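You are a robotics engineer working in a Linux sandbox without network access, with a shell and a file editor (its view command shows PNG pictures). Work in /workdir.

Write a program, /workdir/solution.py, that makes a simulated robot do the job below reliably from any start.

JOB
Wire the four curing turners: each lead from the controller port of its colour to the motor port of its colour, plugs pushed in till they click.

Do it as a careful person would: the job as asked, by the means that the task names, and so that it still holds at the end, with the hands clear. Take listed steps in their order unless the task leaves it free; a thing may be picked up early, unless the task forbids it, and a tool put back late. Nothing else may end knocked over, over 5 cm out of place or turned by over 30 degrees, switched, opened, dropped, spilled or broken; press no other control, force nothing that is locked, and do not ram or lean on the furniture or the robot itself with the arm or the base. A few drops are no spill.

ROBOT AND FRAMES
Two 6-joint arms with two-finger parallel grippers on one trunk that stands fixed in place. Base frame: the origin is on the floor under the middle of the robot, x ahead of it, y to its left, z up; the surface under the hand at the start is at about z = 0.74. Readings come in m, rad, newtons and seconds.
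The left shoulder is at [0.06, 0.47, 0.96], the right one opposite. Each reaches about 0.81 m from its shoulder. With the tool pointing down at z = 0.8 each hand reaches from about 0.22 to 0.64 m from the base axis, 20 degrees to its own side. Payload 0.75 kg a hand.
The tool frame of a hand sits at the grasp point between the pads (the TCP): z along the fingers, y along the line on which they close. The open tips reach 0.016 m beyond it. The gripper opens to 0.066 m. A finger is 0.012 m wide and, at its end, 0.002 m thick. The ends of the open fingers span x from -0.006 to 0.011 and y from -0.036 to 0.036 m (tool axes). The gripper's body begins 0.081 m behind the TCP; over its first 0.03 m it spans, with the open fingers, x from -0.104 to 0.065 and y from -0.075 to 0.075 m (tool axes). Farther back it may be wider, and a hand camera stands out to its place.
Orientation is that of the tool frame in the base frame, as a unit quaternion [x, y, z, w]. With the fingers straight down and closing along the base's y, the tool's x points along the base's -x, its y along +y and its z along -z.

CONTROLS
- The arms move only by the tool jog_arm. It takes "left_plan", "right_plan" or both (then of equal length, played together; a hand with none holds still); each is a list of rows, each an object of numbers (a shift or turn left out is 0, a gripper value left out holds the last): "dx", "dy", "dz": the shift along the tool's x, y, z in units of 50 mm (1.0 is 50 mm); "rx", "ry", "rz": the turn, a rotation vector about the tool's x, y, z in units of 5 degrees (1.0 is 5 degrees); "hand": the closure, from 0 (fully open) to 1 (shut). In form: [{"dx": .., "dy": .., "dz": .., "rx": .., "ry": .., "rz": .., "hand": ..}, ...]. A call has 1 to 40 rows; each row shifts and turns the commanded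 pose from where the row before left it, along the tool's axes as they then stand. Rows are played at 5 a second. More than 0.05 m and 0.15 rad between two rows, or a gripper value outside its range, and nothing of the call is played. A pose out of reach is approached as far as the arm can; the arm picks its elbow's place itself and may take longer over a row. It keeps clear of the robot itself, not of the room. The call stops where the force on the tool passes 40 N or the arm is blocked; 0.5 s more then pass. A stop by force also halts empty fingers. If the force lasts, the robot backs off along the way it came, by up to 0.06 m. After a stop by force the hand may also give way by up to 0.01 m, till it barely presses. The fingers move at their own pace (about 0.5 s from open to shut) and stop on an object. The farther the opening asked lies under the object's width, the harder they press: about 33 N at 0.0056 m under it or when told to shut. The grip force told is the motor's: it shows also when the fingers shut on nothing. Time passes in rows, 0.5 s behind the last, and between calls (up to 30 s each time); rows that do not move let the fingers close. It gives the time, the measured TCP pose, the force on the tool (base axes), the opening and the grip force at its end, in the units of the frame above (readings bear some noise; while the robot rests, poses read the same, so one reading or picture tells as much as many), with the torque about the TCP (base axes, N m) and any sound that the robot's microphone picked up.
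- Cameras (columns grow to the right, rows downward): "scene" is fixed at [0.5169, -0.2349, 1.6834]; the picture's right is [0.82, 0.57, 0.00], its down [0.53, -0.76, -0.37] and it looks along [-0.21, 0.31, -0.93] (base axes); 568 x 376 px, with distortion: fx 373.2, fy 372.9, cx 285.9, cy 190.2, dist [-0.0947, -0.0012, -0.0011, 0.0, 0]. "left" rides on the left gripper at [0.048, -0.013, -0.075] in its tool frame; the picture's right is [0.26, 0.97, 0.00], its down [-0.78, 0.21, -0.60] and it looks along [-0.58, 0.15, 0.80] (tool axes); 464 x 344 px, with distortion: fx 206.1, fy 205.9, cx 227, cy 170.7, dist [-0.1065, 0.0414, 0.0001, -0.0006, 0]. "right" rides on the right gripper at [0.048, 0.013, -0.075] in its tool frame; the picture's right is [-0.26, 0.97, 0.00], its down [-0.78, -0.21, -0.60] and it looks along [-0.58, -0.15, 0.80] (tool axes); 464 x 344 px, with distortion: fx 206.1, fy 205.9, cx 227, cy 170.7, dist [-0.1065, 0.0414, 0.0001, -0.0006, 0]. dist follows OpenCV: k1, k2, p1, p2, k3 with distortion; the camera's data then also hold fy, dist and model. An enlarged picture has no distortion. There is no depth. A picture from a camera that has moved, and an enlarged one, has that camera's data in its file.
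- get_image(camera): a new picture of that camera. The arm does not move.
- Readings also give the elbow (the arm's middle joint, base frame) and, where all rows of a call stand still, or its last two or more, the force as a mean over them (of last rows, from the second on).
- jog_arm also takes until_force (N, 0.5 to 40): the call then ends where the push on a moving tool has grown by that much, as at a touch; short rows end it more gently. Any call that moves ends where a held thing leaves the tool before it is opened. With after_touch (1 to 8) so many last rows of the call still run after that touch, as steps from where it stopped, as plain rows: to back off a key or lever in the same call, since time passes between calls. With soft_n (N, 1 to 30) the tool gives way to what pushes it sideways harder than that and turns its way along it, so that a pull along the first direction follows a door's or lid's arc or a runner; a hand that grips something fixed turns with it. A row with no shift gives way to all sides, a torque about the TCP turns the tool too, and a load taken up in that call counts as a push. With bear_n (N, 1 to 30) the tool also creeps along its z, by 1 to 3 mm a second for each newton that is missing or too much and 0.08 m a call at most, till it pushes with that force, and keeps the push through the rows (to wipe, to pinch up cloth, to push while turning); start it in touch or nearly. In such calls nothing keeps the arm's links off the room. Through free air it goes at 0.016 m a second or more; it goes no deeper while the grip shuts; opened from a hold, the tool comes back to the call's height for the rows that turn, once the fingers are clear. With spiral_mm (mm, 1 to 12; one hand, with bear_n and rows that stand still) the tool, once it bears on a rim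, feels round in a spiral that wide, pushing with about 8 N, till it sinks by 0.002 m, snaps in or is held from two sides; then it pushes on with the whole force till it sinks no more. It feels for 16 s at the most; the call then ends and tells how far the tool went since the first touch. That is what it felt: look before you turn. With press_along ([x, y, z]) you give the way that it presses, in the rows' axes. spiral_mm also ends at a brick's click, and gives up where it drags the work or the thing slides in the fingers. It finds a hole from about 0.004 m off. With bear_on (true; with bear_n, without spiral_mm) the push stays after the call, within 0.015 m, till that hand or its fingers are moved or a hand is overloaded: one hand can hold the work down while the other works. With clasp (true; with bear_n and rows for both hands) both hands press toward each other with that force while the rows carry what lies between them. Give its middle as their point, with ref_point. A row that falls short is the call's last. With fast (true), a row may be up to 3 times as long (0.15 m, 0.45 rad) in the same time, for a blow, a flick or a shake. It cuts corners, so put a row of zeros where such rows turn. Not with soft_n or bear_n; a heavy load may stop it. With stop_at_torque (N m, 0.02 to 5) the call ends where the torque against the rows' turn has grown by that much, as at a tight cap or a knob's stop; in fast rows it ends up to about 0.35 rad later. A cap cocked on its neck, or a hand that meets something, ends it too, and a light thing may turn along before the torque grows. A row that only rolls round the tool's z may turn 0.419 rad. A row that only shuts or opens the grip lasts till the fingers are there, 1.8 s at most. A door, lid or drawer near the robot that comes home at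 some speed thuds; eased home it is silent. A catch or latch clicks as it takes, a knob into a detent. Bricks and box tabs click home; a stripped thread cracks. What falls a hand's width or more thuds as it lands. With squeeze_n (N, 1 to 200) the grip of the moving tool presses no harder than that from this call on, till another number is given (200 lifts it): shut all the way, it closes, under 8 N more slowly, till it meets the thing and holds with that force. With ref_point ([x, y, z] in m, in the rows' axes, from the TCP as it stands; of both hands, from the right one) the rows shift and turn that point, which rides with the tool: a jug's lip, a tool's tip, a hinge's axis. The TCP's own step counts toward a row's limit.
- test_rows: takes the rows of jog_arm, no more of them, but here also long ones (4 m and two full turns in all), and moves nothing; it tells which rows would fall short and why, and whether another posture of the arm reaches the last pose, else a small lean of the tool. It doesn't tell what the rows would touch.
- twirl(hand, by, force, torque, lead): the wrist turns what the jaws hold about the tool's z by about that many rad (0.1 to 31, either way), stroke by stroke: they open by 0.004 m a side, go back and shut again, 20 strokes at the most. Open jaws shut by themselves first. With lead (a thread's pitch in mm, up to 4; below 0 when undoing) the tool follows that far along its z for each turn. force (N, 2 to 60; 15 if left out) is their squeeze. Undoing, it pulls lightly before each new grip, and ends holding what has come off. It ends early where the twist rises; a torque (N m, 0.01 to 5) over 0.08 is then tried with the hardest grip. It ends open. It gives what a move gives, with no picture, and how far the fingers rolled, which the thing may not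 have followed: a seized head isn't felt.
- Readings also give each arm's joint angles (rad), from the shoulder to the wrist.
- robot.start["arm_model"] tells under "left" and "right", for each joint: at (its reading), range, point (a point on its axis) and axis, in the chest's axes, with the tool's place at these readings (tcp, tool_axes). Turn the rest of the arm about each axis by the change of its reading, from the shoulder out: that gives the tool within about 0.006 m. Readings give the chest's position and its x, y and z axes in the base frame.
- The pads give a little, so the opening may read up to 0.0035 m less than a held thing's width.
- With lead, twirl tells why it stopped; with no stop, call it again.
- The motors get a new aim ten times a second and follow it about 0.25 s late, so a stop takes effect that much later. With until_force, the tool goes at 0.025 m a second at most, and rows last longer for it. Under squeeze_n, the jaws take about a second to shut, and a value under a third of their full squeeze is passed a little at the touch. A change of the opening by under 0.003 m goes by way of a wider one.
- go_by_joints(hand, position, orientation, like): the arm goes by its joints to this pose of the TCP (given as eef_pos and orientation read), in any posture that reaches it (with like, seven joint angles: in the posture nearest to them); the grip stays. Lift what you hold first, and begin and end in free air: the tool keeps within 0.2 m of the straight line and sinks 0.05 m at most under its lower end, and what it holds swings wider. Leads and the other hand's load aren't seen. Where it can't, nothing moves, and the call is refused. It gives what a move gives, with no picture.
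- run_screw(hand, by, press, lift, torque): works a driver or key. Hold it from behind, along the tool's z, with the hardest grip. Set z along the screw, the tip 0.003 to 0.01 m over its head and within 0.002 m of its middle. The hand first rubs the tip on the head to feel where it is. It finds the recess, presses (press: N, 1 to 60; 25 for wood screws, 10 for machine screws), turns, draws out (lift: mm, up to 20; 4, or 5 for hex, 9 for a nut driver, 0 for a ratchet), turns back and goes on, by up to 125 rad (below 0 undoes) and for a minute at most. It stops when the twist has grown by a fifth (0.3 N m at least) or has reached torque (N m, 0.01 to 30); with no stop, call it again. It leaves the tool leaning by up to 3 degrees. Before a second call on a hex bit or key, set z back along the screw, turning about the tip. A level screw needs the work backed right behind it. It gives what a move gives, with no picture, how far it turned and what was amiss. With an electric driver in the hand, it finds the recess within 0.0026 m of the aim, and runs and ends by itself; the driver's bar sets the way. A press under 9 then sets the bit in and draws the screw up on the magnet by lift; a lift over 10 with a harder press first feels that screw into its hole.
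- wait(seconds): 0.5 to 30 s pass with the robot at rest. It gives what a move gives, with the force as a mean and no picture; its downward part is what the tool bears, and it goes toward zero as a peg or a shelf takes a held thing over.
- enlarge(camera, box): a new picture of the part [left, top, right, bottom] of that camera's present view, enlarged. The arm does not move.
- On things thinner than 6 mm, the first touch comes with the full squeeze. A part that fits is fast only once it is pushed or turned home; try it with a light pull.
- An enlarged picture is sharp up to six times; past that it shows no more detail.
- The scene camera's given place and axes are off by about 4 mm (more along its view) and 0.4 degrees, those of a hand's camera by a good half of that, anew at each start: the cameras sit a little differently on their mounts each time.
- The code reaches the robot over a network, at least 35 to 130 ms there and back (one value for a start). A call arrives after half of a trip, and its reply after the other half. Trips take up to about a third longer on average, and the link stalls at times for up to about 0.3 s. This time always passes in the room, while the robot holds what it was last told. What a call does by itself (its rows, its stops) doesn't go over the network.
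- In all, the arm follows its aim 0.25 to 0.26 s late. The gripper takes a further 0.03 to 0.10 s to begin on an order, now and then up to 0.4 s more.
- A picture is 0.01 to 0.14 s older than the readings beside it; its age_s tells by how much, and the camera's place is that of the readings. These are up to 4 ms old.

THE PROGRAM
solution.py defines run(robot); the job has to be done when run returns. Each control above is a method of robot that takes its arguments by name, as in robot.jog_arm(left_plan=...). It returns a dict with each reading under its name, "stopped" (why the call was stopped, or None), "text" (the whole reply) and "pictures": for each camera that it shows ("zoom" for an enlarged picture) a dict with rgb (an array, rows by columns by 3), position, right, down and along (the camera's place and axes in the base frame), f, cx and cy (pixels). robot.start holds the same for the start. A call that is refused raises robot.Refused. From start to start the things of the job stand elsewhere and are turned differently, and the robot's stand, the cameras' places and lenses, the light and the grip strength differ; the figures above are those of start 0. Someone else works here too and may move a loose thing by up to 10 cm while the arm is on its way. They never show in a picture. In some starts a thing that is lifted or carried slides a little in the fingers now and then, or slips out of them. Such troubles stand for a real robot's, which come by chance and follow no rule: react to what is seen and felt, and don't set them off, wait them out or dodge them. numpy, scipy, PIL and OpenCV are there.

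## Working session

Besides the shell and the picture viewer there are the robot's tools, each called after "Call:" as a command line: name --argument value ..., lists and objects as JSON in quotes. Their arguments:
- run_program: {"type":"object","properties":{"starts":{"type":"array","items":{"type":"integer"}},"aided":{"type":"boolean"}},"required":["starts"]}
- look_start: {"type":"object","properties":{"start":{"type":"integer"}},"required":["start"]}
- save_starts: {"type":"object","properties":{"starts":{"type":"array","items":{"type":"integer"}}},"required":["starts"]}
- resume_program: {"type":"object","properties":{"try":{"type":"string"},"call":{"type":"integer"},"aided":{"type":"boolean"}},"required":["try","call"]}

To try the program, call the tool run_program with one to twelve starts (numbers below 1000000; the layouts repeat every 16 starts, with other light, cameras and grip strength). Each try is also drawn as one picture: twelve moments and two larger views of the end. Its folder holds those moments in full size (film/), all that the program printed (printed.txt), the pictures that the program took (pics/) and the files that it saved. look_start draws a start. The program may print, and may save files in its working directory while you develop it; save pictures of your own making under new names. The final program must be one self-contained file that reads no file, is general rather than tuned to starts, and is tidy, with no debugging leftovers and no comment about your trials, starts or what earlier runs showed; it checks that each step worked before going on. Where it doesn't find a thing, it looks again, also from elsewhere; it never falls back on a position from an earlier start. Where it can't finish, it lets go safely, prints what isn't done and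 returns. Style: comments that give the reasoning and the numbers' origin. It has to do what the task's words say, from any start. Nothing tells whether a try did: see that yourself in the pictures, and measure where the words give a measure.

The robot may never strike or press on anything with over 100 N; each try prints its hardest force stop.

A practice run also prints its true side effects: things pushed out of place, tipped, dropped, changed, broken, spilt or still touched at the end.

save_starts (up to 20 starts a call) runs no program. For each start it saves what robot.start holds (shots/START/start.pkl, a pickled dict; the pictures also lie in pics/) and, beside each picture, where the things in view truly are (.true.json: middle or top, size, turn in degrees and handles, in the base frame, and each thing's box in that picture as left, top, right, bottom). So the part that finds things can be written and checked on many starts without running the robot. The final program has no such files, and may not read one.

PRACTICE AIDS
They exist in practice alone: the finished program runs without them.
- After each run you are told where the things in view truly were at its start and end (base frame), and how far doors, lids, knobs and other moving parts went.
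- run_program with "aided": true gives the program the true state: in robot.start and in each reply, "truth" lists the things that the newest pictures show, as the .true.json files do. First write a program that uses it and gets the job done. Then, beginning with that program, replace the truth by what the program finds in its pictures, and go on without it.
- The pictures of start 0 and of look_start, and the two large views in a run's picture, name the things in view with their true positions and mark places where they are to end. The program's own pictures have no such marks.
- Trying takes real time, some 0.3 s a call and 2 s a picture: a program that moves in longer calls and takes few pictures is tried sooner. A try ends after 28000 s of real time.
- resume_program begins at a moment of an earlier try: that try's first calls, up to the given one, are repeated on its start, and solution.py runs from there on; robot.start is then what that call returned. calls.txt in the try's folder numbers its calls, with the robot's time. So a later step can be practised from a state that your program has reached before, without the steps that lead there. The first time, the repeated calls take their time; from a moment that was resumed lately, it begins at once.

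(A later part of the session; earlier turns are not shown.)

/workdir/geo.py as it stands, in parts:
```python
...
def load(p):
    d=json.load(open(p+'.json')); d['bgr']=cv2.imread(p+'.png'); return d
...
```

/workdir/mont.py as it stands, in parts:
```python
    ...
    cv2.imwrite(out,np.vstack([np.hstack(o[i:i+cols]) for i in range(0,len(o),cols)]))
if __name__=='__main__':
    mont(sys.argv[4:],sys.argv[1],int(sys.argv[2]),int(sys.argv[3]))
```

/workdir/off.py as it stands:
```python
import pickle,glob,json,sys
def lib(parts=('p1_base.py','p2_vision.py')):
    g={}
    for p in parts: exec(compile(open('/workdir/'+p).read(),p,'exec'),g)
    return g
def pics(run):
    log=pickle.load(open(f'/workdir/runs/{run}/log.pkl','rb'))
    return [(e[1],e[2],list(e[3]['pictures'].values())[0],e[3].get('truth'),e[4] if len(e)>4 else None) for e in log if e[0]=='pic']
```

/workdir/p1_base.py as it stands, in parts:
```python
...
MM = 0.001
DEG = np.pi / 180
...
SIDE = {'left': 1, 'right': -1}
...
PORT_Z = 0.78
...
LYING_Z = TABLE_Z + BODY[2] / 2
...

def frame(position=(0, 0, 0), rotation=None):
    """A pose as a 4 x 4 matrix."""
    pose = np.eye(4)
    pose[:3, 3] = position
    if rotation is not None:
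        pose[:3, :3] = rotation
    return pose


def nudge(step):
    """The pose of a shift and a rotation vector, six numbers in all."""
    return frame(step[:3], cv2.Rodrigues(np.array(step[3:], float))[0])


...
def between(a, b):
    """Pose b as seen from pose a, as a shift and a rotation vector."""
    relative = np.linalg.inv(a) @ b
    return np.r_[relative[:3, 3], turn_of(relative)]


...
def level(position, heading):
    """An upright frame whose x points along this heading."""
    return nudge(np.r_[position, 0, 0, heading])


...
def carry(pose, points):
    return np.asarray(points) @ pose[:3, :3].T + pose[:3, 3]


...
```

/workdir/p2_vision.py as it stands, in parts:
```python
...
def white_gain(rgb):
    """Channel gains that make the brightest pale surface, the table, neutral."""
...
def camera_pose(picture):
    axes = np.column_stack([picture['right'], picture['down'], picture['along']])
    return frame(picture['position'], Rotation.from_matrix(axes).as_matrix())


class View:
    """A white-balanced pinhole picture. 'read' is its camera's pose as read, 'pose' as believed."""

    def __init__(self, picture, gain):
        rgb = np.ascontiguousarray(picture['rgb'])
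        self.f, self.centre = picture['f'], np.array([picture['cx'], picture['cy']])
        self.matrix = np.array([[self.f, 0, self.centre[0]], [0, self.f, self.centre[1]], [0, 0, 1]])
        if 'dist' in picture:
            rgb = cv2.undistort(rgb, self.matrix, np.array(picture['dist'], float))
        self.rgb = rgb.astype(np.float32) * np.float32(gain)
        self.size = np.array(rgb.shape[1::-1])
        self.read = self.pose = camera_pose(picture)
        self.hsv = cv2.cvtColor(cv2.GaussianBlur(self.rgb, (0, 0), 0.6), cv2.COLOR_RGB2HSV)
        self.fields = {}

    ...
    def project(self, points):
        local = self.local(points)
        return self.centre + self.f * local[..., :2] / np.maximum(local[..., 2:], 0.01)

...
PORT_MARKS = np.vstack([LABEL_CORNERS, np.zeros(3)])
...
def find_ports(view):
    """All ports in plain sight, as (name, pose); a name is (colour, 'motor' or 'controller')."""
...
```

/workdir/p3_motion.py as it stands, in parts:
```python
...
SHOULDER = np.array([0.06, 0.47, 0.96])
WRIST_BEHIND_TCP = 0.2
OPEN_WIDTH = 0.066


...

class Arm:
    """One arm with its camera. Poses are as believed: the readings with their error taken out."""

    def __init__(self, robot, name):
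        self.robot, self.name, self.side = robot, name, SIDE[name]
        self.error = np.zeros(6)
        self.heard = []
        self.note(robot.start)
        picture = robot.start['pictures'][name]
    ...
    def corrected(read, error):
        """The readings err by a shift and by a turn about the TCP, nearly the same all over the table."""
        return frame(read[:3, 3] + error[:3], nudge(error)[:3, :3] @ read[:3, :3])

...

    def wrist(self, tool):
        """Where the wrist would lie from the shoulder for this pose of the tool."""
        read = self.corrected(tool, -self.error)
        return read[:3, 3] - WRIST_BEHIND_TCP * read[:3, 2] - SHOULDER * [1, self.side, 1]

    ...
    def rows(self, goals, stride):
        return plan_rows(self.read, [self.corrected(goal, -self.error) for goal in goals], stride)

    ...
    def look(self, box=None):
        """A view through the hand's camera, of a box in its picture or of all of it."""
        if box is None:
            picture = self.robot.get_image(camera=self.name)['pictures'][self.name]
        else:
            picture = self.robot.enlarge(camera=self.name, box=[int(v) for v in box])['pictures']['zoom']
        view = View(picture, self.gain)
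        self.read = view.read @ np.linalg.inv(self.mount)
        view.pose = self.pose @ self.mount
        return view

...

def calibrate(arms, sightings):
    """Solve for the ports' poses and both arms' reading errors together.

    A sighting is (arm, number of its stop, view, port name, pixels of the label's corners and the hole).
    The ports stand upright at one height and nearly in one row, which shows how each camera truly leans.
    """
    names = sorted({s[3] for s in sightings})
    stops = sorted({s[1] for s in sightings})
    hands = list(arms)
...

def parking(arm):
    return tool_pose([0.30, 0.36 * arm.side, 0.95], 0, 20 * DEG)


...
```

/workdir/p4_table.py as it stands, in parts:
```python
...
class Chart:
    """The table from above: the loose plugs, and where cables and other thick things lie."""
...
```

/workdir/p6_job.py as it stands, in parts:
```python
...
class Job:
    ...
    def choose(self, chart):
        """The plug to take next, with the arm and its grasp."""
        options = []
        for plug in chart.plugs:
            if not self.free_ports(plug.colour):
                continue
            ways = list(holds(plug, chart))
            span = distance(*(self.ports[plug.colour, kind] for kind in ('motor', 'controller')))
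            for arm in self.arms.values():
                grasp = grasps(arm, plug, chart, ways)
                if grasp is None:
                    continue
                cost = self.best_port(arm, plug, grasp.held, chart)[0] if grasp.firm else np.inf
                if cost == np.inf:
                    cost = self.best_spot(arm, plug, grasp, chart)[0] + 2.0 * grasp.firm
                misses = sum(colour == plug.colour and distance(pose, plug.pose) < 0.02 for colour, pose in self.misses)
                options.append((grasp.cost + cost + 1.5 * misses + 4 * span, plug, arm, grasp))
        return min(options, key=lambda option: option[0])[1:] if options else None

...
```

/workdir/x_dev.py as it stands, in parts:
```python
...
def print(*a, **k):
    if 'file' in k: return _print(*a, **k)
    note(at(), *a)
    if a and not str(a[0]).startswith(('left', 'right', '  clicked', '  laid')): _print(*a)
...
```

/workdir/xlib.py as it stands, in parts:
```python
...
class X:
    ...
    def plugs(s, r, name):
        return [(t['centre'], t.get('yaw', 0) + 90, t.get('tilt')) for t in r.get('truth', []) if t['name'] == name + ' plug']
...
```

View /workdir/v/a.png

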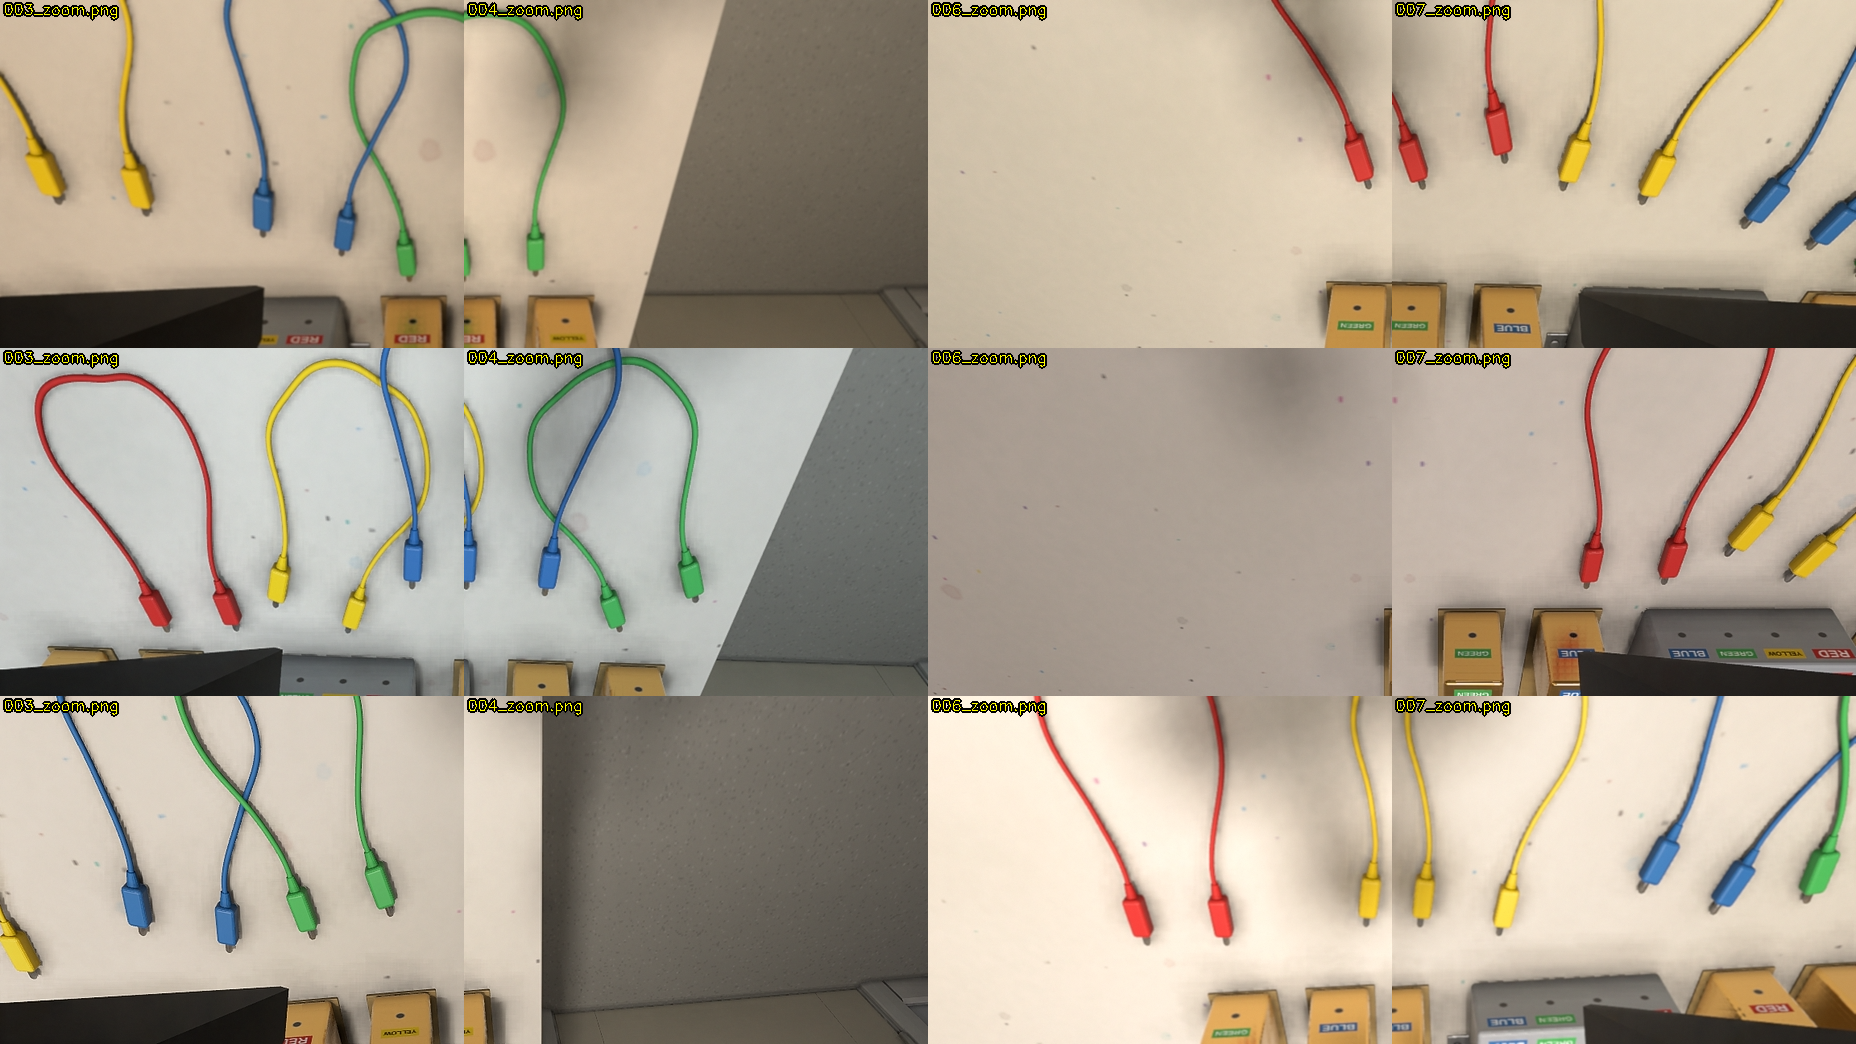

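```bash
cd /workdir && cat > /tmp/obs.py <<'E'
import sys; sys.path.insert(0,'/workdir')
import pickle,numpy as np,time,glob,json
from off import lib
g=lib(sorted(p.split('/')[-1] for p in glob.glob('/workdir/p[1-9]_*.py'))); globals().update(g)
out={}
for s in map(int,sys.argv[1:]):
    log=pickle.load(open(f'/workdir/runs/011_start{s}/log.pkl','rb'))
    class R: start=log[0][2]
    arms={n:Arm(R,n) for n in SIDE}
    truth=[t for t in json.load(open(f'/workdir/shots/{s}/pics/000_scene.true.json'))['things'] if 'plug' in t['name']]
    obs=[]; stop=0
    for n,k,r in log[1:]:
        if n=='jog_arm': stop+=1; continue
        a=arms[k['camera']]; v=View(list(r['pictures'].values())[0],a.gain); read=v.read@np.linalg.inv(a.mount)
        ports={nm:v.project(carry(p,PORT_MARKS)) for nm,p in find_ports(v).items()}
        ch=Chart([v],level([max(t['centre'][0] for t in truth)+0.06,0,0],0)); plugs=[]
        for p in ch.plugs:
            if p.share<0.9: continue
            c=[t for t in truth if t['name'].startswith(p.colour)]
            plugs.append((p.colour,p.pose,v.project(carry(p.pose,np.array([[-0.012,0,0],[0.012,0,0]])))))
        obs.append(dict(arm=a.name,stop=stop,read=read,mount=a.mount,f=v.f,c=v.centre,ports=ports,plugs=plugs,kind=n))
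    pickle.dump((obs,truth),open(f'/tmp/obs{s}.pkl','wb'))
    print(s,[(o['arm'][0],o['stop'],len(o['ports']),len(o['plugs'])) for o in obs])
E
(python3 /tmp/obs.py 0 13 15 & python3 /tmp/obs.py 8 6 3; wait)
```

```text
8 [('l', 1, 0, 6), ('l', 1, 0, 6), ('l', 1, 0, 1), ('r', 1, 0, 5), ('r', 1, 0, 1), ('r', 1, 0, 5), ('l', 2, 2, 0), ('l', 2, 3, 0), ('l', 2, 2, 0), ('l', 3, 2, 0), ('l', 3, 2, 0), ('l', 3, 0, 0), ('l', 4, 1, 0), ('l', 5, 0, 1), ('l', 6, 3, 2), ('l', 7, 3, 5), ('r', 9, 2, 1), ('r', 9, 3, 0), ('r', 9, 2, 0), ('r', 10, 0, 1), ('r', 10, 2, 1), ('r', 10, 3, 0), ('r', 11, 0, 2), ('r', 12, 2, 4), ('r', 13, 1, 2), ('r', 14, 3, 6)]
6 [('l', 1, 0, 6), ('l', 1, 1, 4), ('l', 1, 0, 0), ('r', 1, 0, 5), ('r', 1, 0, 3), ('r', 1, 2, 4), ('l', 2, 4, 0), ('l', 2, 2, 0), ('l', 2, 1, 0), ('l', 3, 1, 0), ('l', 3, 0, 0), ('l', 3, 0, 0), ('l', 4, 0, 0), ('l', 5, 1, 0), ('l', 6, 2, 0), ('l', 7, 2, 0), ('r', 9, 3, 0), ('r', 9, 3, 0), ('r', 9, 1, 0), ('r', 10, 1, 0), ('r', 10, 2, 0), ('r', 10, 4, 0), ('r', 11, 2, 2), ('r', 12, 3, 0), ('r', 13, 3, 2), ('r', 14, 2, 1)]
3 [('l', 1, 0, 3), ('l', 1, 2, 3), ('l', 1, 0, 0), ('r', 1, 0, 3), ('r', 1, 0, 2), ('r', 1, 0, 2), ('l', 2, 3, 0), ('l', 2, 4, 0), ('l', 2, 2, 0), ('l', 3, 3, 0), ('l', 3, 1, 0), ('l', 3, 0, 0), ('l', 4, 0, 1), ('l', 5, 1, 0), ('l', 6, 4, 3), ('l', 7, 2, 1), ('r', 9, 2, 0), ('r', 9, 4, 0), ('r', 9, 2, 0), ('r', 10, 0, 0), ('r', 10, 2, 0), ('r', 10, 4, 0), ('r', 11, 0, 0), ('r', 12, 1, 0), ('r', 13, 1, 3), ('r', 14, 4, 5)]
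0 [('l', 1, 0, 2), ('l', 1, 1, 2), ('l', 1, 1, 0), ('r', 1, 0, 8), ('r', 1, 0, 0), ('r', 1, 0, 3), ('l', 2, 2, 0), ('l', 2, 4, 0), ('l', 2, 2, 1), ('l', 3, 4, 0), ('l', 3, 2, 0), ('l', 3, 1, 0), ('l', 4, 1, 3), ('l', 5, 2, 0), ('l', 6, 2, 3), ('l', 7, 3, 0), ('r', 9, 2, 0), ('r', 9, 4, 0), ('r', 9, 2, 0), ('r', 10, 0, 0), ('r', 10, 2, 0), ('r', 10, 4, 0), ('r', 11, 1, 0), ('r', 12, 2, 2), ('r', 13, 1, 1), ('r', 14, 3, 4)]
13 [('l', 1, 0, 8), ('l', 1, 0, 1), ('l', 1, 0, 3), ('r', 1, 0, 5), ('r', 1, 0, 0), ('r', 1, 3, 1), ('l', 2, 2, 1), ('l', 2, 3, 1), ('l', 2, 2, 1), ('l', 3, 3, 1), ('l', 3, 3, 1), ('l', 3, 0, 2), ('l', 4, 2, 2), ('l', 5, 1, 4), ('l', 6, 2, 2), ('l', 7, 2, 5), ('r', 9, 2, 0), ('r', 9, 4, 0), ('r', 9, 3, 0), ('r', 10, 0, 0), ('r', 10, 2, 0), ('r', 10, 4, 0), ('r', 11, 0, 1), ('r', 12, 0, 1), ('r', 13, 1, 0), ('r', 14, 2, 0)]
15 [('l', 1, 0, 3), ('l', 1, 0, 3), ('l', 1, 0, 0), ('r', 1, 0, 4), ('r', 1, 0, 0), ('r', 1, 0, 4), ('l', 2, 2, 0), ('l', 2, 4, 0), ('l', 2, 2, 0), ('l', 3, 4, 0), ('l', 3, 2, 0), ('l', 3, 1, 0), ('l', 4, 1, 0), ('l', 5, 2, 0), ('l', 6, 3, 2), ('l', 7, 4, 3), ('r', 9, 2, 0), ('r', 9, 4, 2), ('r', 9, 3, 0), ('r', 10, 0, 0), ('r', 10, 2, 0), ('r', 10, 3, 0), ('r', 11, 1, 0), ('r', 12, 0, 2), ('r', 13, 1, 3), ('r', 14, 3, 4)]
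```

```bash
cd /workdir && cat > /tmp/mod.py <<'E'
import sys; sys.path.insert(0,'/workdir')
import pickle,numpy as np,time,glob,json
from off import lib
g=lib(sorted(p.split('/')[-1] for p in glob.glob('/workdir/p[1-9]_*.py'))); globals().update(g)
np.set_printoptions(suppress=True,linewidth=220,precision=1)
unit=lambda v:v/np.linalg.norm(v)
def twists(read,side):
    sh=SHOULDER*[1,side,1]; w=read[:3,3]-0.2*read[:3,2]; r=w-sh; d=np.linalg.norm(r)
    pitch=unit(np.cross([0,0,1],r)); el=sh+r/2+np.sqrt(max(0.303**2-d*d/4,0))*unit(np.cross(r,pitch)); fa=unit(w-el)
    ax=[np.array([0,0,1.]),pitch,pitch,fa,unit(np.cross(read[:3,2],fa)),read[:3,2]]; pt=[sh,sh,el,w,w,w]
    J=np.array([np.r_[np.cross(a,read[:3,3]-p),a] for a,p in zip(ax,pt)]).T
    # gravity levers
    lev=[np.linalg.norm((w-sh)[:2]),np.linalg.norm((w-el)[:2])]
    return J,lev
OFF={('yellow','motor'):.245,('red','motor'):.155,('red','controller'):.06,('yellow','controller'):.02,('green','controller'):-.02,('blue','controller'):-.06,('blue','motor'):-.155,('green','motor'):-.245}
PTS=np.array([[-0.012,0,0],[0.012,0,0]])
def err(o,p,model):
    if model=='const': return p[:6]*np.repeat([0.1,1],3)
    J,lev=o['J']
    e=J@p[:6]
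    if 'g' in model: e=e+J[:,1]*p[6]*(lev[0]-0.45)+J[:,2]*p[7]*(lev[1]-0.28)
    return e
def cam(o,p,model):
    m=o['mount']@nudge(p[8:14]*np.repeat([0.1,1],3)) if 'm' in model else o['mount']
    return Arm.corrected(o['read'],err(o,p,model))@m
def proj(o,C,P):
    l=carry(np.linalg.inv(C),P); return o['c']+o['f']*l[:,:2]/l[:,2:], l[:,2].mean()
if __name__=='__main__':
  for s in (0,13,15,8,6,3):
    obs,truth=pickle.load(open(f'/tmp/obs{s}.pkl','rb'))
    for o in obs: o['J']=twists(o['read'],SIDE[o['arm']])
    T=[(t['name'].split()[0],carry(level(t['centre'],np.radians(t['yaw']+90)),PTS)) for t in truth]
    for model in ('const','j','jm','jgm'):
        def f(x,plugs=True):
            out=[]
            for o in obs:
                C=cam(o,x[3:17] if o['arm']=='left' else x[17:],model)
                for nm,px in o['ports'].items():
                    u,z=proj(o,C,carry(level([x[0],x[1],PORT_Z],x[2])@frame([0,OFF[nm],0]),PORT_MARKS)); out.append(((u-px)*z/o['f']).ravel()*1e3)
                for col,pose,px in (o['plugs'] if plugs else []):
                    c=[proj(o,C,P) for k,P in T if k==col]; u,z=min(c,key=lambda c:np.abs(c[0]-px).sum()); out.append(((u-px)*z/o['f']).ravel()*1e3*1.5)
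            pr=np.r_[[4*DEG]*6,0.2,0.2,[0.02]*3,[0.25*DEG]*3]
            return np.concatenate(out+[x[3:17]/pr,x[17:]/pr])
        x=np.r_[0.5,0,0,np.zeros(28)]
        x=least_squares(f,x,args=(False,),x_scale='jac',max_nfev=10).x
        r=least_squares(f,x,loss='cauchy',f_scale=5,x_scale='jac',max_nfev=15)
        r=least_squares(f,r.x,loss='cauchy',f_scale=1.5,x_scale='jac',max_nfev=10); x=r.x
        e=np.abs(r.fun[:-28])
        print(s,model,'med %.2f p90 %.2f'%(np.median(e),np.percentile(e,90)),x[:2]*1e3,round(x[2]/DEG,1),*([x[3:11]/DEG,x[11:14]*100,x[17:25]/DEG,x[25:28]*100] if model=='jgm' else []))
        if model=='jgm': pickle.dump(x,open(f'/tmp/x{s}.pkl','wb'))
E
time python3 /tmp/mod.py
```

```text
0 const med 1.41 p90 6.80 [522.1  23. ] -0.5
0 j med 0.43 p90 1.98 [518.8  24.6] -0.2
0 jm med 0.21 p90 0.92 [519.3  25. ] -0.1
0 jgm med 0.22 p90 0.90 [519.2  24.9] -0.1 [-0.9 -0.2  0.1  1.7  0.3 -0.7 -0.4  0.3] [ 1.  -0.2  3.6] [ 1.   0.7 -0.6 -3.8 -0.4  0.1 -0.7  2.2] [ 3.4  0.7 -2.6]
13 const med 2.82 p90 25.40 [523.8  75.3] 0.7
13 j med 0.62 p90 2.78 [520.3  73.9] 0.5
13 jm med 0.21 p90 0.92 [519.4  74.7] 0.2
13 jgm med 0.21 p90 0.91 [519.4  74.7] 0.1 [-0.1 -0.6  1.5 -1.   2.8 -2.   1.1 -0.2] [ 0.5  2.6 -5.2] [ 1.9  0.4 -0.5 -5.8 -0.2  2.5 -0.2  0.5] [ 2.8 -2.7 -4.3]
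15 const med 0.84 p90 3.81 [516.2  25. ] -0.2
15 j med 0.39 p90 1.45 [518.3  25.4] -0.2
15 jm med 0.19 p90 0.98 [518.9  25.3] -0.1
15 jgm med 0.17 p90 0.95 [518.9  25.3] -0.1 [-0.2  0.3 -0.3  0.4 -0.6  2.8 -1.   1.4] [-1.   0.3  0.7] [-1.1 -0.  -0.1  2.4 -0.7  1.4 -0.1  0.1] [ 0.1 -0.3 -3. ]
8 const med 1.84 p90 12.99 [516.3  23.1] 1.3
8 j med 0.59 p90 2.26 [519.   25.7] 0.0
8 jm med 0.32 p90 1.22 [518.8  25.2] 0.2
8 jgm med 0.32 p90 1.20 [518.8  25.2] 0.2 [ 2.   0.3 -0.4 -3.2 -2.9  2.8 -0.3  0.3] [-1.8 -1.9  4.3] [-0.1 -0.1  0.1  0.  -0.4  2.   0.3 -0.2] [ 2.4  1.5 -1.9]
6 const med 1.35 p90 7.50 [465.  -73.6] 0.8
6 j med 0.35 p90 1.61 [468.4 -74.1] 0.3
6 jm med 0.20 p90 0.89 [469.5 -74.4] 0.1
6 jgm med 0.21 p90 0.88 [469.5 -74.5] 0.1 [ 1.2  0.3 -0.6 -1.3 -2.3  5.4 -0.6  1.2] [-3.8  0.5  1.2] [-0.8  0.1 -0.4  1.8 -1.   2.6 -0.   0.1] [ 0.3 -2.7 -0.7]
3 const med 1.98 p90 16.37 [510.4  -4.8] -0.9
3 j med 0.35 p90 1.84 [520.1 -22.8] 0.0
3 jm med 0.19 p90 0.96 [519.4 -24.3] 0.2
3 jgm med 0.17 p90 0.89 [519.3 -24.5] 0.2 [-0.4  0.9 -1.   3.4 -2.1 -1.3 -1.2  2.7] [-1.4  0.5  2. ] [-1.3 -0.2  0.6  4.8  1.6 -2.   0.2  1. ] [-0.6  2.5 -0.3]
real	4m23.517s
user	4m49.813s
sys	0m0.593s
```

```bash
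cd /workdir && python3 - <<'E'
s=open('p3_motion.py').read()
a=s.index("class Arm:"); b=s.index("    def wrist(self")
s=s[:a]+'''def joint_twists(side, tool):
    """How the tool shifts and turns with each of the six joints, the elbow being up."""
    shoulder, tcp, fingers = SHOULDER * [1, side, 1], tool[:3, 3], tool[:3, 2]
    wrist = tcp - WRIST_BEHIND_TCP * fingers
    line = wrist - shoulder
    pitch = unit(np.cross([0, 0, 1], line))
    elbow = shoulder + line / 2 + np.sqrt(max(LIMB ** 2 - line @ line / 4, 0)) * unit(np.cross(line, pitch))
    forearm = unit(wrist - elbow)
    axes = np.array([[0, 0, 1], pitch, pitch, forearm, unit(np.cross(fingers, forearm)), fingers])
    return np.vstack([np.cross(axes, tcp - np.array([shoulder, shoulder, elbow, wrist, wrist, wrist])).T, axes.T])


def twisted(pose, twist):
    """The pose shifted and turned about its own origin, in the base's axes."""
    return frame(pose[:3, 3] + twist[:3], nudge(twist)[:3, :3] @ pose[:3, :3])


class Arm:
    """One arm with its camera. Poses are as believed: the readings with the joints' zero errors taken out."""

    def __init__(self, robot, name):
        self.robot, self.name, self.side = robot, name, SIDE[name]
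        self.zeros = np.zeros(6)
        self.heard = []
        self.note(robot.start)
        picture = robot.start['pictures'][name]
        self.mount = self.given_mount = np.linalg.inv(self.read) @ camera_pose(picture)
        self.gain = white_gain(picture['rgb'])
        self.lens = picture

    def note(self, reply):
        self.read = frame(reply[self.name + '_eef_pos'],
                          Rotation.from_quat(reply[self.name + '_orientation']).as_matrix())
        self.force = np.array(reply[self.name + '_force'])
        self.width = reply[self.name + '_grip_width']
        self.heard += [line for line in reply['text'].splitlines() if line.startswith('heard')]
        return reply

    @property
    def pose(self):
        return twisted(self.read, joint_twists(self.side, self.read) @ self.zeros)

    def reading(self, pose, rounds=3):
        """What the arm reads when its tool is at this pose."""
        read = pose
        for _ in range(rounds):
            read = twisted(pose, -joint_twists(self.side, read) @ self.zeros)
        return read

'''+s[b:]
s=s.replace("        read = self.corrected(tool, -self.error)\n        return read[:3, 3] - WRIST_BEHIND_TCP * read[:3, 2] - SHOULDER * [1, self.side, 1]","        return tool[:3, 3] - WRIST_BEHIND_TCP * tool[:3, 2] - SHOULDER * [1, self.side, 1]")
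s=s.replace("[self.corrected(goal, -self.error) for goal in goals]","[self.reading(goal) for goal in goals]")
s=s.replace("def reading(self, pose, rounds=3):","def reading(self, pose):").replace("for _ in range(rounds):\n            read = twisted","for _ in range(3):\n            read = twisted")
s=s.replace("        self.read = view.read @ np.linalg.inv(self.mount)","        self.read = view.pose @ np.linalg.inv(self.given_mount)")
s=s.replace("WRIST_BEHIND_TCP = 0.2\n","WRIST_BEHIND_TCP = 0.2\nLIMB = 0.303\n")
a=s.index("def calibrate("); b=s.index("def parking(")
s=s[:a]+'''Sighting = namedtuple('Sighting', 'arm read name rays')


def calibrate(arms, sightings):
    """Solve for the ports' poses, the joints' zero errors and the cameras' seats together.

    A sighting holds the rays, in the camera's axes, to a label's corners and its hole. The ports stand
    upright at one height and nearly in one row, which shows how each camera truly leans.
    """
    names = sorted({s.name for s in sightings})
    hands = list(arms.values())
    twists = [joint_twists(s.arm.side, s.read) for s in sightings]

    def unpack(x):
        row, own, errors = np.split(x, [2, 2 + 3 * len(names)])
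        own = own.reshape(-1, 3)
        line = level([row[0], 0, PORT_Z], row[1])
        return {name: line @ level([p[0], p[1], 0], p[2]) for name, p in zip(names, own)}, own, errors.reshape(2, 12)

    def misses(x):
        """By how many millimetres each ray passes its mark."""
        poses, _, errors = unpack(x)
        mounts = [arm.given_mount @ nudge(error[6:]) for arm, error in zip(hands, errors)]
        for s, twist in zip(sightings, twists):
            hand = hands.index(s.arm)
            camera = twisted(s.read, twist @ errors[hand, :6]) @ mounts[hand]
            local = (carry(poses[s.name], PORT_MARKS) - camera[:3, 3]) @ camera[:3, :3]
            yield (local[:, :2] - s.rays * local[:, 2:]).ravel() / MM

    def misfit(x, trust):
        _, own, errors = unpack(x)
        # The readings are said to be some millimetres off at the fingertips, so the joints' errors partly cancel there.
        tips = [(twist @ errors[hands.index(s.arm), :6])[:3] / (8 * MM) for s, twist in zip(sightings, twists)]
        return np.concatenate([t * miss for t, miss in zip(trust, misses(x))] + [
            own[:, 0] / (1 * MM), own[:, 2] / (0.5 * DEG), np.ravel(tips) * np.sqrt(2 / len(tips)),
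            (errors / np.repeat([1.2 * DEG, 3.5 * DEG, 2.5 * MM, 0.25 * DEG], 3)).ravel()])

    def rough(s):
        camera = s.read @ s.arm.given_mount
        ray = camera[:3, :3] @ [*s.rays[4], 1]
        return camera[:3, 3] + ray * (PORT_Z - camera[2, 3]) / ray[2]

    places = [np.median([rough(s) for s in sightings if s.name == name], axis=0) for name in names]
    x = np.r_[np.median(places, axis=0)[0], 0, np.ravel([[0, place[1], 0] for place in places]), np.zeros(24)]
    trust = np.full(len(sightings), 0.2)
    # Tighten step by step, and let sightings that disagree with the rest count less and less.
    for slack in (6, 2, 1, 0.6, 0.6):
        x = least_squares(misfit, x, args=(trust,), x_scale='jac', max_nfev=5).x
        off = np.array([np.sqrt(np.mean(miss ** 2)) for miss in misses(x)])
        trust = 1 / slack / (1 + (off / slack) ** 2)
    poses, _, errors = unpack(x)
    for arm, error in zip(hands, errors):
        arm.zeros, arm.mount = error[:6], arm.given_mount @ nudge(error[6:])
    return {s.name: poses[s.name] for s, miss in zip(sightings, off) if miss < 1.5}


'''+s[b:]
open('p3_motion.py','w').write(s)
s=open('p1_base.py').read()
s=s.replace('''def frame(position''','''def unit(vector):
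    return vector / np.linalg.norm(vector)


def frame(position''',1)
open('p1_base.py','w').write(s)
s=open('p2_vision.py').read()
s=s.replace("self.read = self.pose = camera_pose(picture)","self.pose = camera_pose(picture)").replace('''"""A white-balanced pinhole picture. 'read' is its camera's pose as read, 'pose' as believed."""''','''"""A white-balanced pinhole picture with its camera's pose."""''')
open('p2_vision.py','w').write(s)
E
cat > /tmp/mod2.py <<'E'
exec(open('/tmp/mod.py').read().split("if __name__")[0])
import types
for s in (0,13,15,8,6,3):
    obs,truth=pickle.load(open(f'/tmp/obs{s}.pkl','rb')); xt=pickle.load(open(f'/tmp/x{s}.pkl','rb'))
    T=[(t['name'].split()[0],np.array(t['centre'])) for t in truth]
    for use in ({2,3},{1,2,3},{2,3,5,6},{1,2,3,4,5,6,7}):
        class A: pass
        arms={n:A() for n in SIDE}
        for o in obs: a=arms[o['arm']]; a.side=SIDE[o['arm']]; a.given_mount=o['mount']
        S=[Sighting(arms[o['arm']],o['read'],nm,(px-o['c'])/o['f']) for o in obs if (o['stop']-7 if o['stop']>8 else o['stop']) in use for nm,px in o['ports'].items()]
        t=time.time(); ports=calibrate(arms,S); t=time.time()-t
        line=f'{s} {sorted(use)} n{len(S)} {t:.0f}s ports {len(ports)} off {(np.mean([p[:3,3]-[xt[0],xt[1]+OFF[n],0.78] for n,p in ports.items()],0)*1e3)[:2]}'
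        for nm,a in arms.items():
            E={0:[],1:[]}
            for o in obs:
                if o['arm']!=nm: continue
                C=twisted(o['read'],joint_twists(a.side,o['read'])@a.zeros)@a.mount
                for col,pose,px in o['plugs']:
                    ray=C[:3,:3]@[*((px.mean(0)-o['c'])/o['f']),1]; P=C[:3,3]+ray*(LYING_Z-C[2,3])/ray[2]
                    E[int(o['stop']>1)].append(min((P-c for k,c in T if k==col),key=np.linalg.norm)[:2]*1e3)
            mt=xt[11:14] if nm=='left' else xt[25:28]
            line+=f' | {nm[0]} watch {np.median(E[0],0)} low {np.median(E[1],0) if E[1] else 0} mount {between(a.given_mount,a.mount)[:3]*1e3-mt*100}'
        print(line)
E
python3 /tmp/mod2.py
```

```text
0 [2, 3] n29 5s ports 8 off [-0.5  1. ] | l watch [1.6 2.5] low [-0.6  0.6] mount [-3.1 -0.  -3.5] | r watch [-4.2  0.6] low [-3.2  0.1] mount [-1.2 -0.1  2.2]
0 [1, 2, 3] n31 7s ports 8 off [0.5 0.3] | l watch [-0.7 -0.9] low [ 0.  -0.1] mount [-3.6 -0.1 -2.6] | r watch [-3.3 -0.7] low [-2.1 -0.7] mount [-0.8 -0.1  2.3]
0 [2, 3, 5, 6] n36 8s ports 8 off [1.7 0. ] | l watch [1.8 1.9] low [1.1 0.3] mount [-0.7 -0.7  1.2] | r watch [-1.6  2.7] low [1.  0.2] mount [-0.1 -0.4  0.8]
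0 [1, 2, 3, 4, 5, 6, 7] n46 9s ports 8 off [ 1.4 -1.5] | l watch [ 0.3 -1.4] low [ 0.2 -1.5] mount [-1.2 -0.9  0.9] | r watch [-0.8 -0.6] low [ 0.1 -1.3] mount [-0.9  0.6  0.7]
13 [2, 3] n28 6s ports 7 off [ 8.9 -6.3] | l watch [ 4.1 -8.1] low [ 8.3 -6.4] mount [-2.9 -3.1  5.3] | r watch [ 7.5 -8.6] low [ 6.  -7.3] mount [-0.2  3.3  3.9]
13 [1, 2, 3] n31 8s ports 7 off [ 9.1 -5.9] | l watch [ 4.3 -7.2] low [ 8.3 -6. ] mount [-2.9 -3.   5.2] | r watch [ 7.6 -5.4] low [ 8.  -5.8] mount [-0.3  3.2  3.6]
13 [2, 3, 5, 6] n32 5s ports 7 off [ 6.2 -5.6] | l watch [ 4.6 -6.3] low [ 6.1 -5.7] mount [-2.8 -3.1  1.2] | r watch [ 3.4 -4.1] low [ 5.9 -5.2] mount [-1.4  1.1  1.1]
13 [1, 2, 3, 4, 5, 6, 7] n41 7s ports 8 off [ 4.2 -5.2] | l watch [ 3.8 -4.8] low [ 3.8 -4.9] mount [-2.2 -1.7  0.6] | r watch [ 2.1 -5. ] low [ 4.2 -4.9] mount [-1.9  2.3  0.8]
15 [2, 3] n29 7s ports 8 off [-2.3  4. ] | l watch [0.  5.7] low [-2.9  4. ] mount [ 0.8  0.2 -1.2] | r watch [-4.9  5.6] low [-4.   4.2] mount [ 0.1 -0.   3.5]
15 [1, 2, 3] n29 7s ports 8 off [-2.3  4. ] | l watch [0.  5.7] low [-2.9  4. ] mount [ 0.8  0.2 -1.2] | r watch [-4.9  5.6] low [-4.   4.2] mount [ 0.1 -0.   3.5]
15 [2, 3, 5, 6] n35 7s ports 8 off [-2.3  2.8] | l watch [0.1 3.8] low [-2.8  2.5] mount [ 0.3  1.9 -0.1] | r watch [-5.5  5.8] low [-3.2  3.2] mount [ 0.7 -0.   1.7]
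15 [1, 2, 3, 4, 5, 6, 7] n44 9s ports 8 off [-3.   1.7] | l watch [-0.5  2.6] low [-3.7  1.6] mount [ 0.2  1.5 -0.2] | r watch [-4.2  2.2] low [-4.2  1.8] mount [-0.3  0.2  0.6]
8 [2, 3] n23 5s ports 8 off [-5.9  4.5] | l watch [-7.6  8.1] low [-7.7  4.2] mount [ 2.6  1.8 -2.3] | r watch [-6.8  4.9] low [-4.4  3.8] mount [-3.3 -0.7  0.1]
8 [1, 2, 3] n23 5s ports 8 off [-5.9  4.5] | l watch [-7.6  8.1] low [-7.7  4.2] mount [ 2.6  1.8 -2.3] | r watch [-6.8  4.9] low [-4.4  3.8] mount [-3.3 -0.7  0.1]
8 [2, 3, 5, 6] n29 6s ports 8 off [-4.4  4.3] | l watch [-9.7  2.9] low [-5.5  3. ] mount [ 2.7  1.2 -0.7] | r watch [-5.6  4.5] low [-3.8  3.6] mount [-1.1  0.3 -0. ]
8 [1, 2, 3, 4, 5, 6, 7] n36 7s ports 8 off [-4.4  4.3] | l watch [-8.2  2.7] low [-5.2  3.3] mount [ 1.8  3.5 -1. ] | r watch [-5.8  4.8] low [-3.7  3.5] mount [-1.1  0.4 -0.1]
6 [2, 3] n22 6s ports 8 off [-5.9  3.5] | l watch [-4.   8.6] low 0 mount [ 4.3 -0.2 -0.8] | r watch [-5.4  3.4] low [-6.2  3.1] mount [-0.9  2.1  0.4]
6 [1, 2, 3] n25 5s ports 8 off [-4.9  3.2] | l watch [-6.1  2.7] low 0 mount [ 3.7 -0.7 -0.3] | r watch [-4.5  3. ] low [-4.9  2.8] mount [-0.4  1.8  0.3]
6 [2, 3, 5, 6] n31 6s ports 8 off [-5.2  2.3] | l watch [-6.9  2.3] low 0 mount [ 1.5  0.6 -0.4] | r watch [-5.5  2.4] low [-5.4  2.3] mount [-0.9  1.1 -0.4]
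6 [1, 2, 3, 4, 5, 6, 7] n40 8s ports 8 off [-5.  2.] | l watch [-6.1  1.9] low 0 mount [ 1.2  1.1 -0.5] | r watch [-4.8  1.8] low [-5.2  1.9] mount [-0.7  1.2 -0.5]
3 [2, 3] n27 6s ports 8 off [-1.6  5.4] | l watch [-1.4  4.7] low [-1.4  5.2] mount [ 2.   0.2 -1.9] | r watch [-3.4  4.2] low [-2.7  5.3] mount [ 0.  -2.6  0.5]
3 [1, 2, 3] n29 6s ports 8 off [-1.4  5.2] | l watch [-3.7  4.8] low [-2.7  5. ] mount [ 1.7 -0.6 -1.1] | r watch [-3.2  3.8] low [-2.5  5. ] mount [ 0.2 -2.5  0.5]
3 [2, 3, 5, 6] n34 7s ports 8 off [-0.  4.] | l watch [0.6 2.6] low [-0.4  3.9] mount [ 0.2  1.5 -0.4] | r watch [0.5 3.5] low [-0.2  2.9] mount [-0.1  0.9  1. ]
3 [1, 2, 3, 4, 5, 6, 7] n42 7s ports 8 off [-0.2  3.6] | l watch [-1.9  2.8] low [-0.6  3.8] mount [0.6 1.7 0.4] | r watch [0.  3.4] low [-0.2  2.7] mount [0.  0.8 0.6]
```

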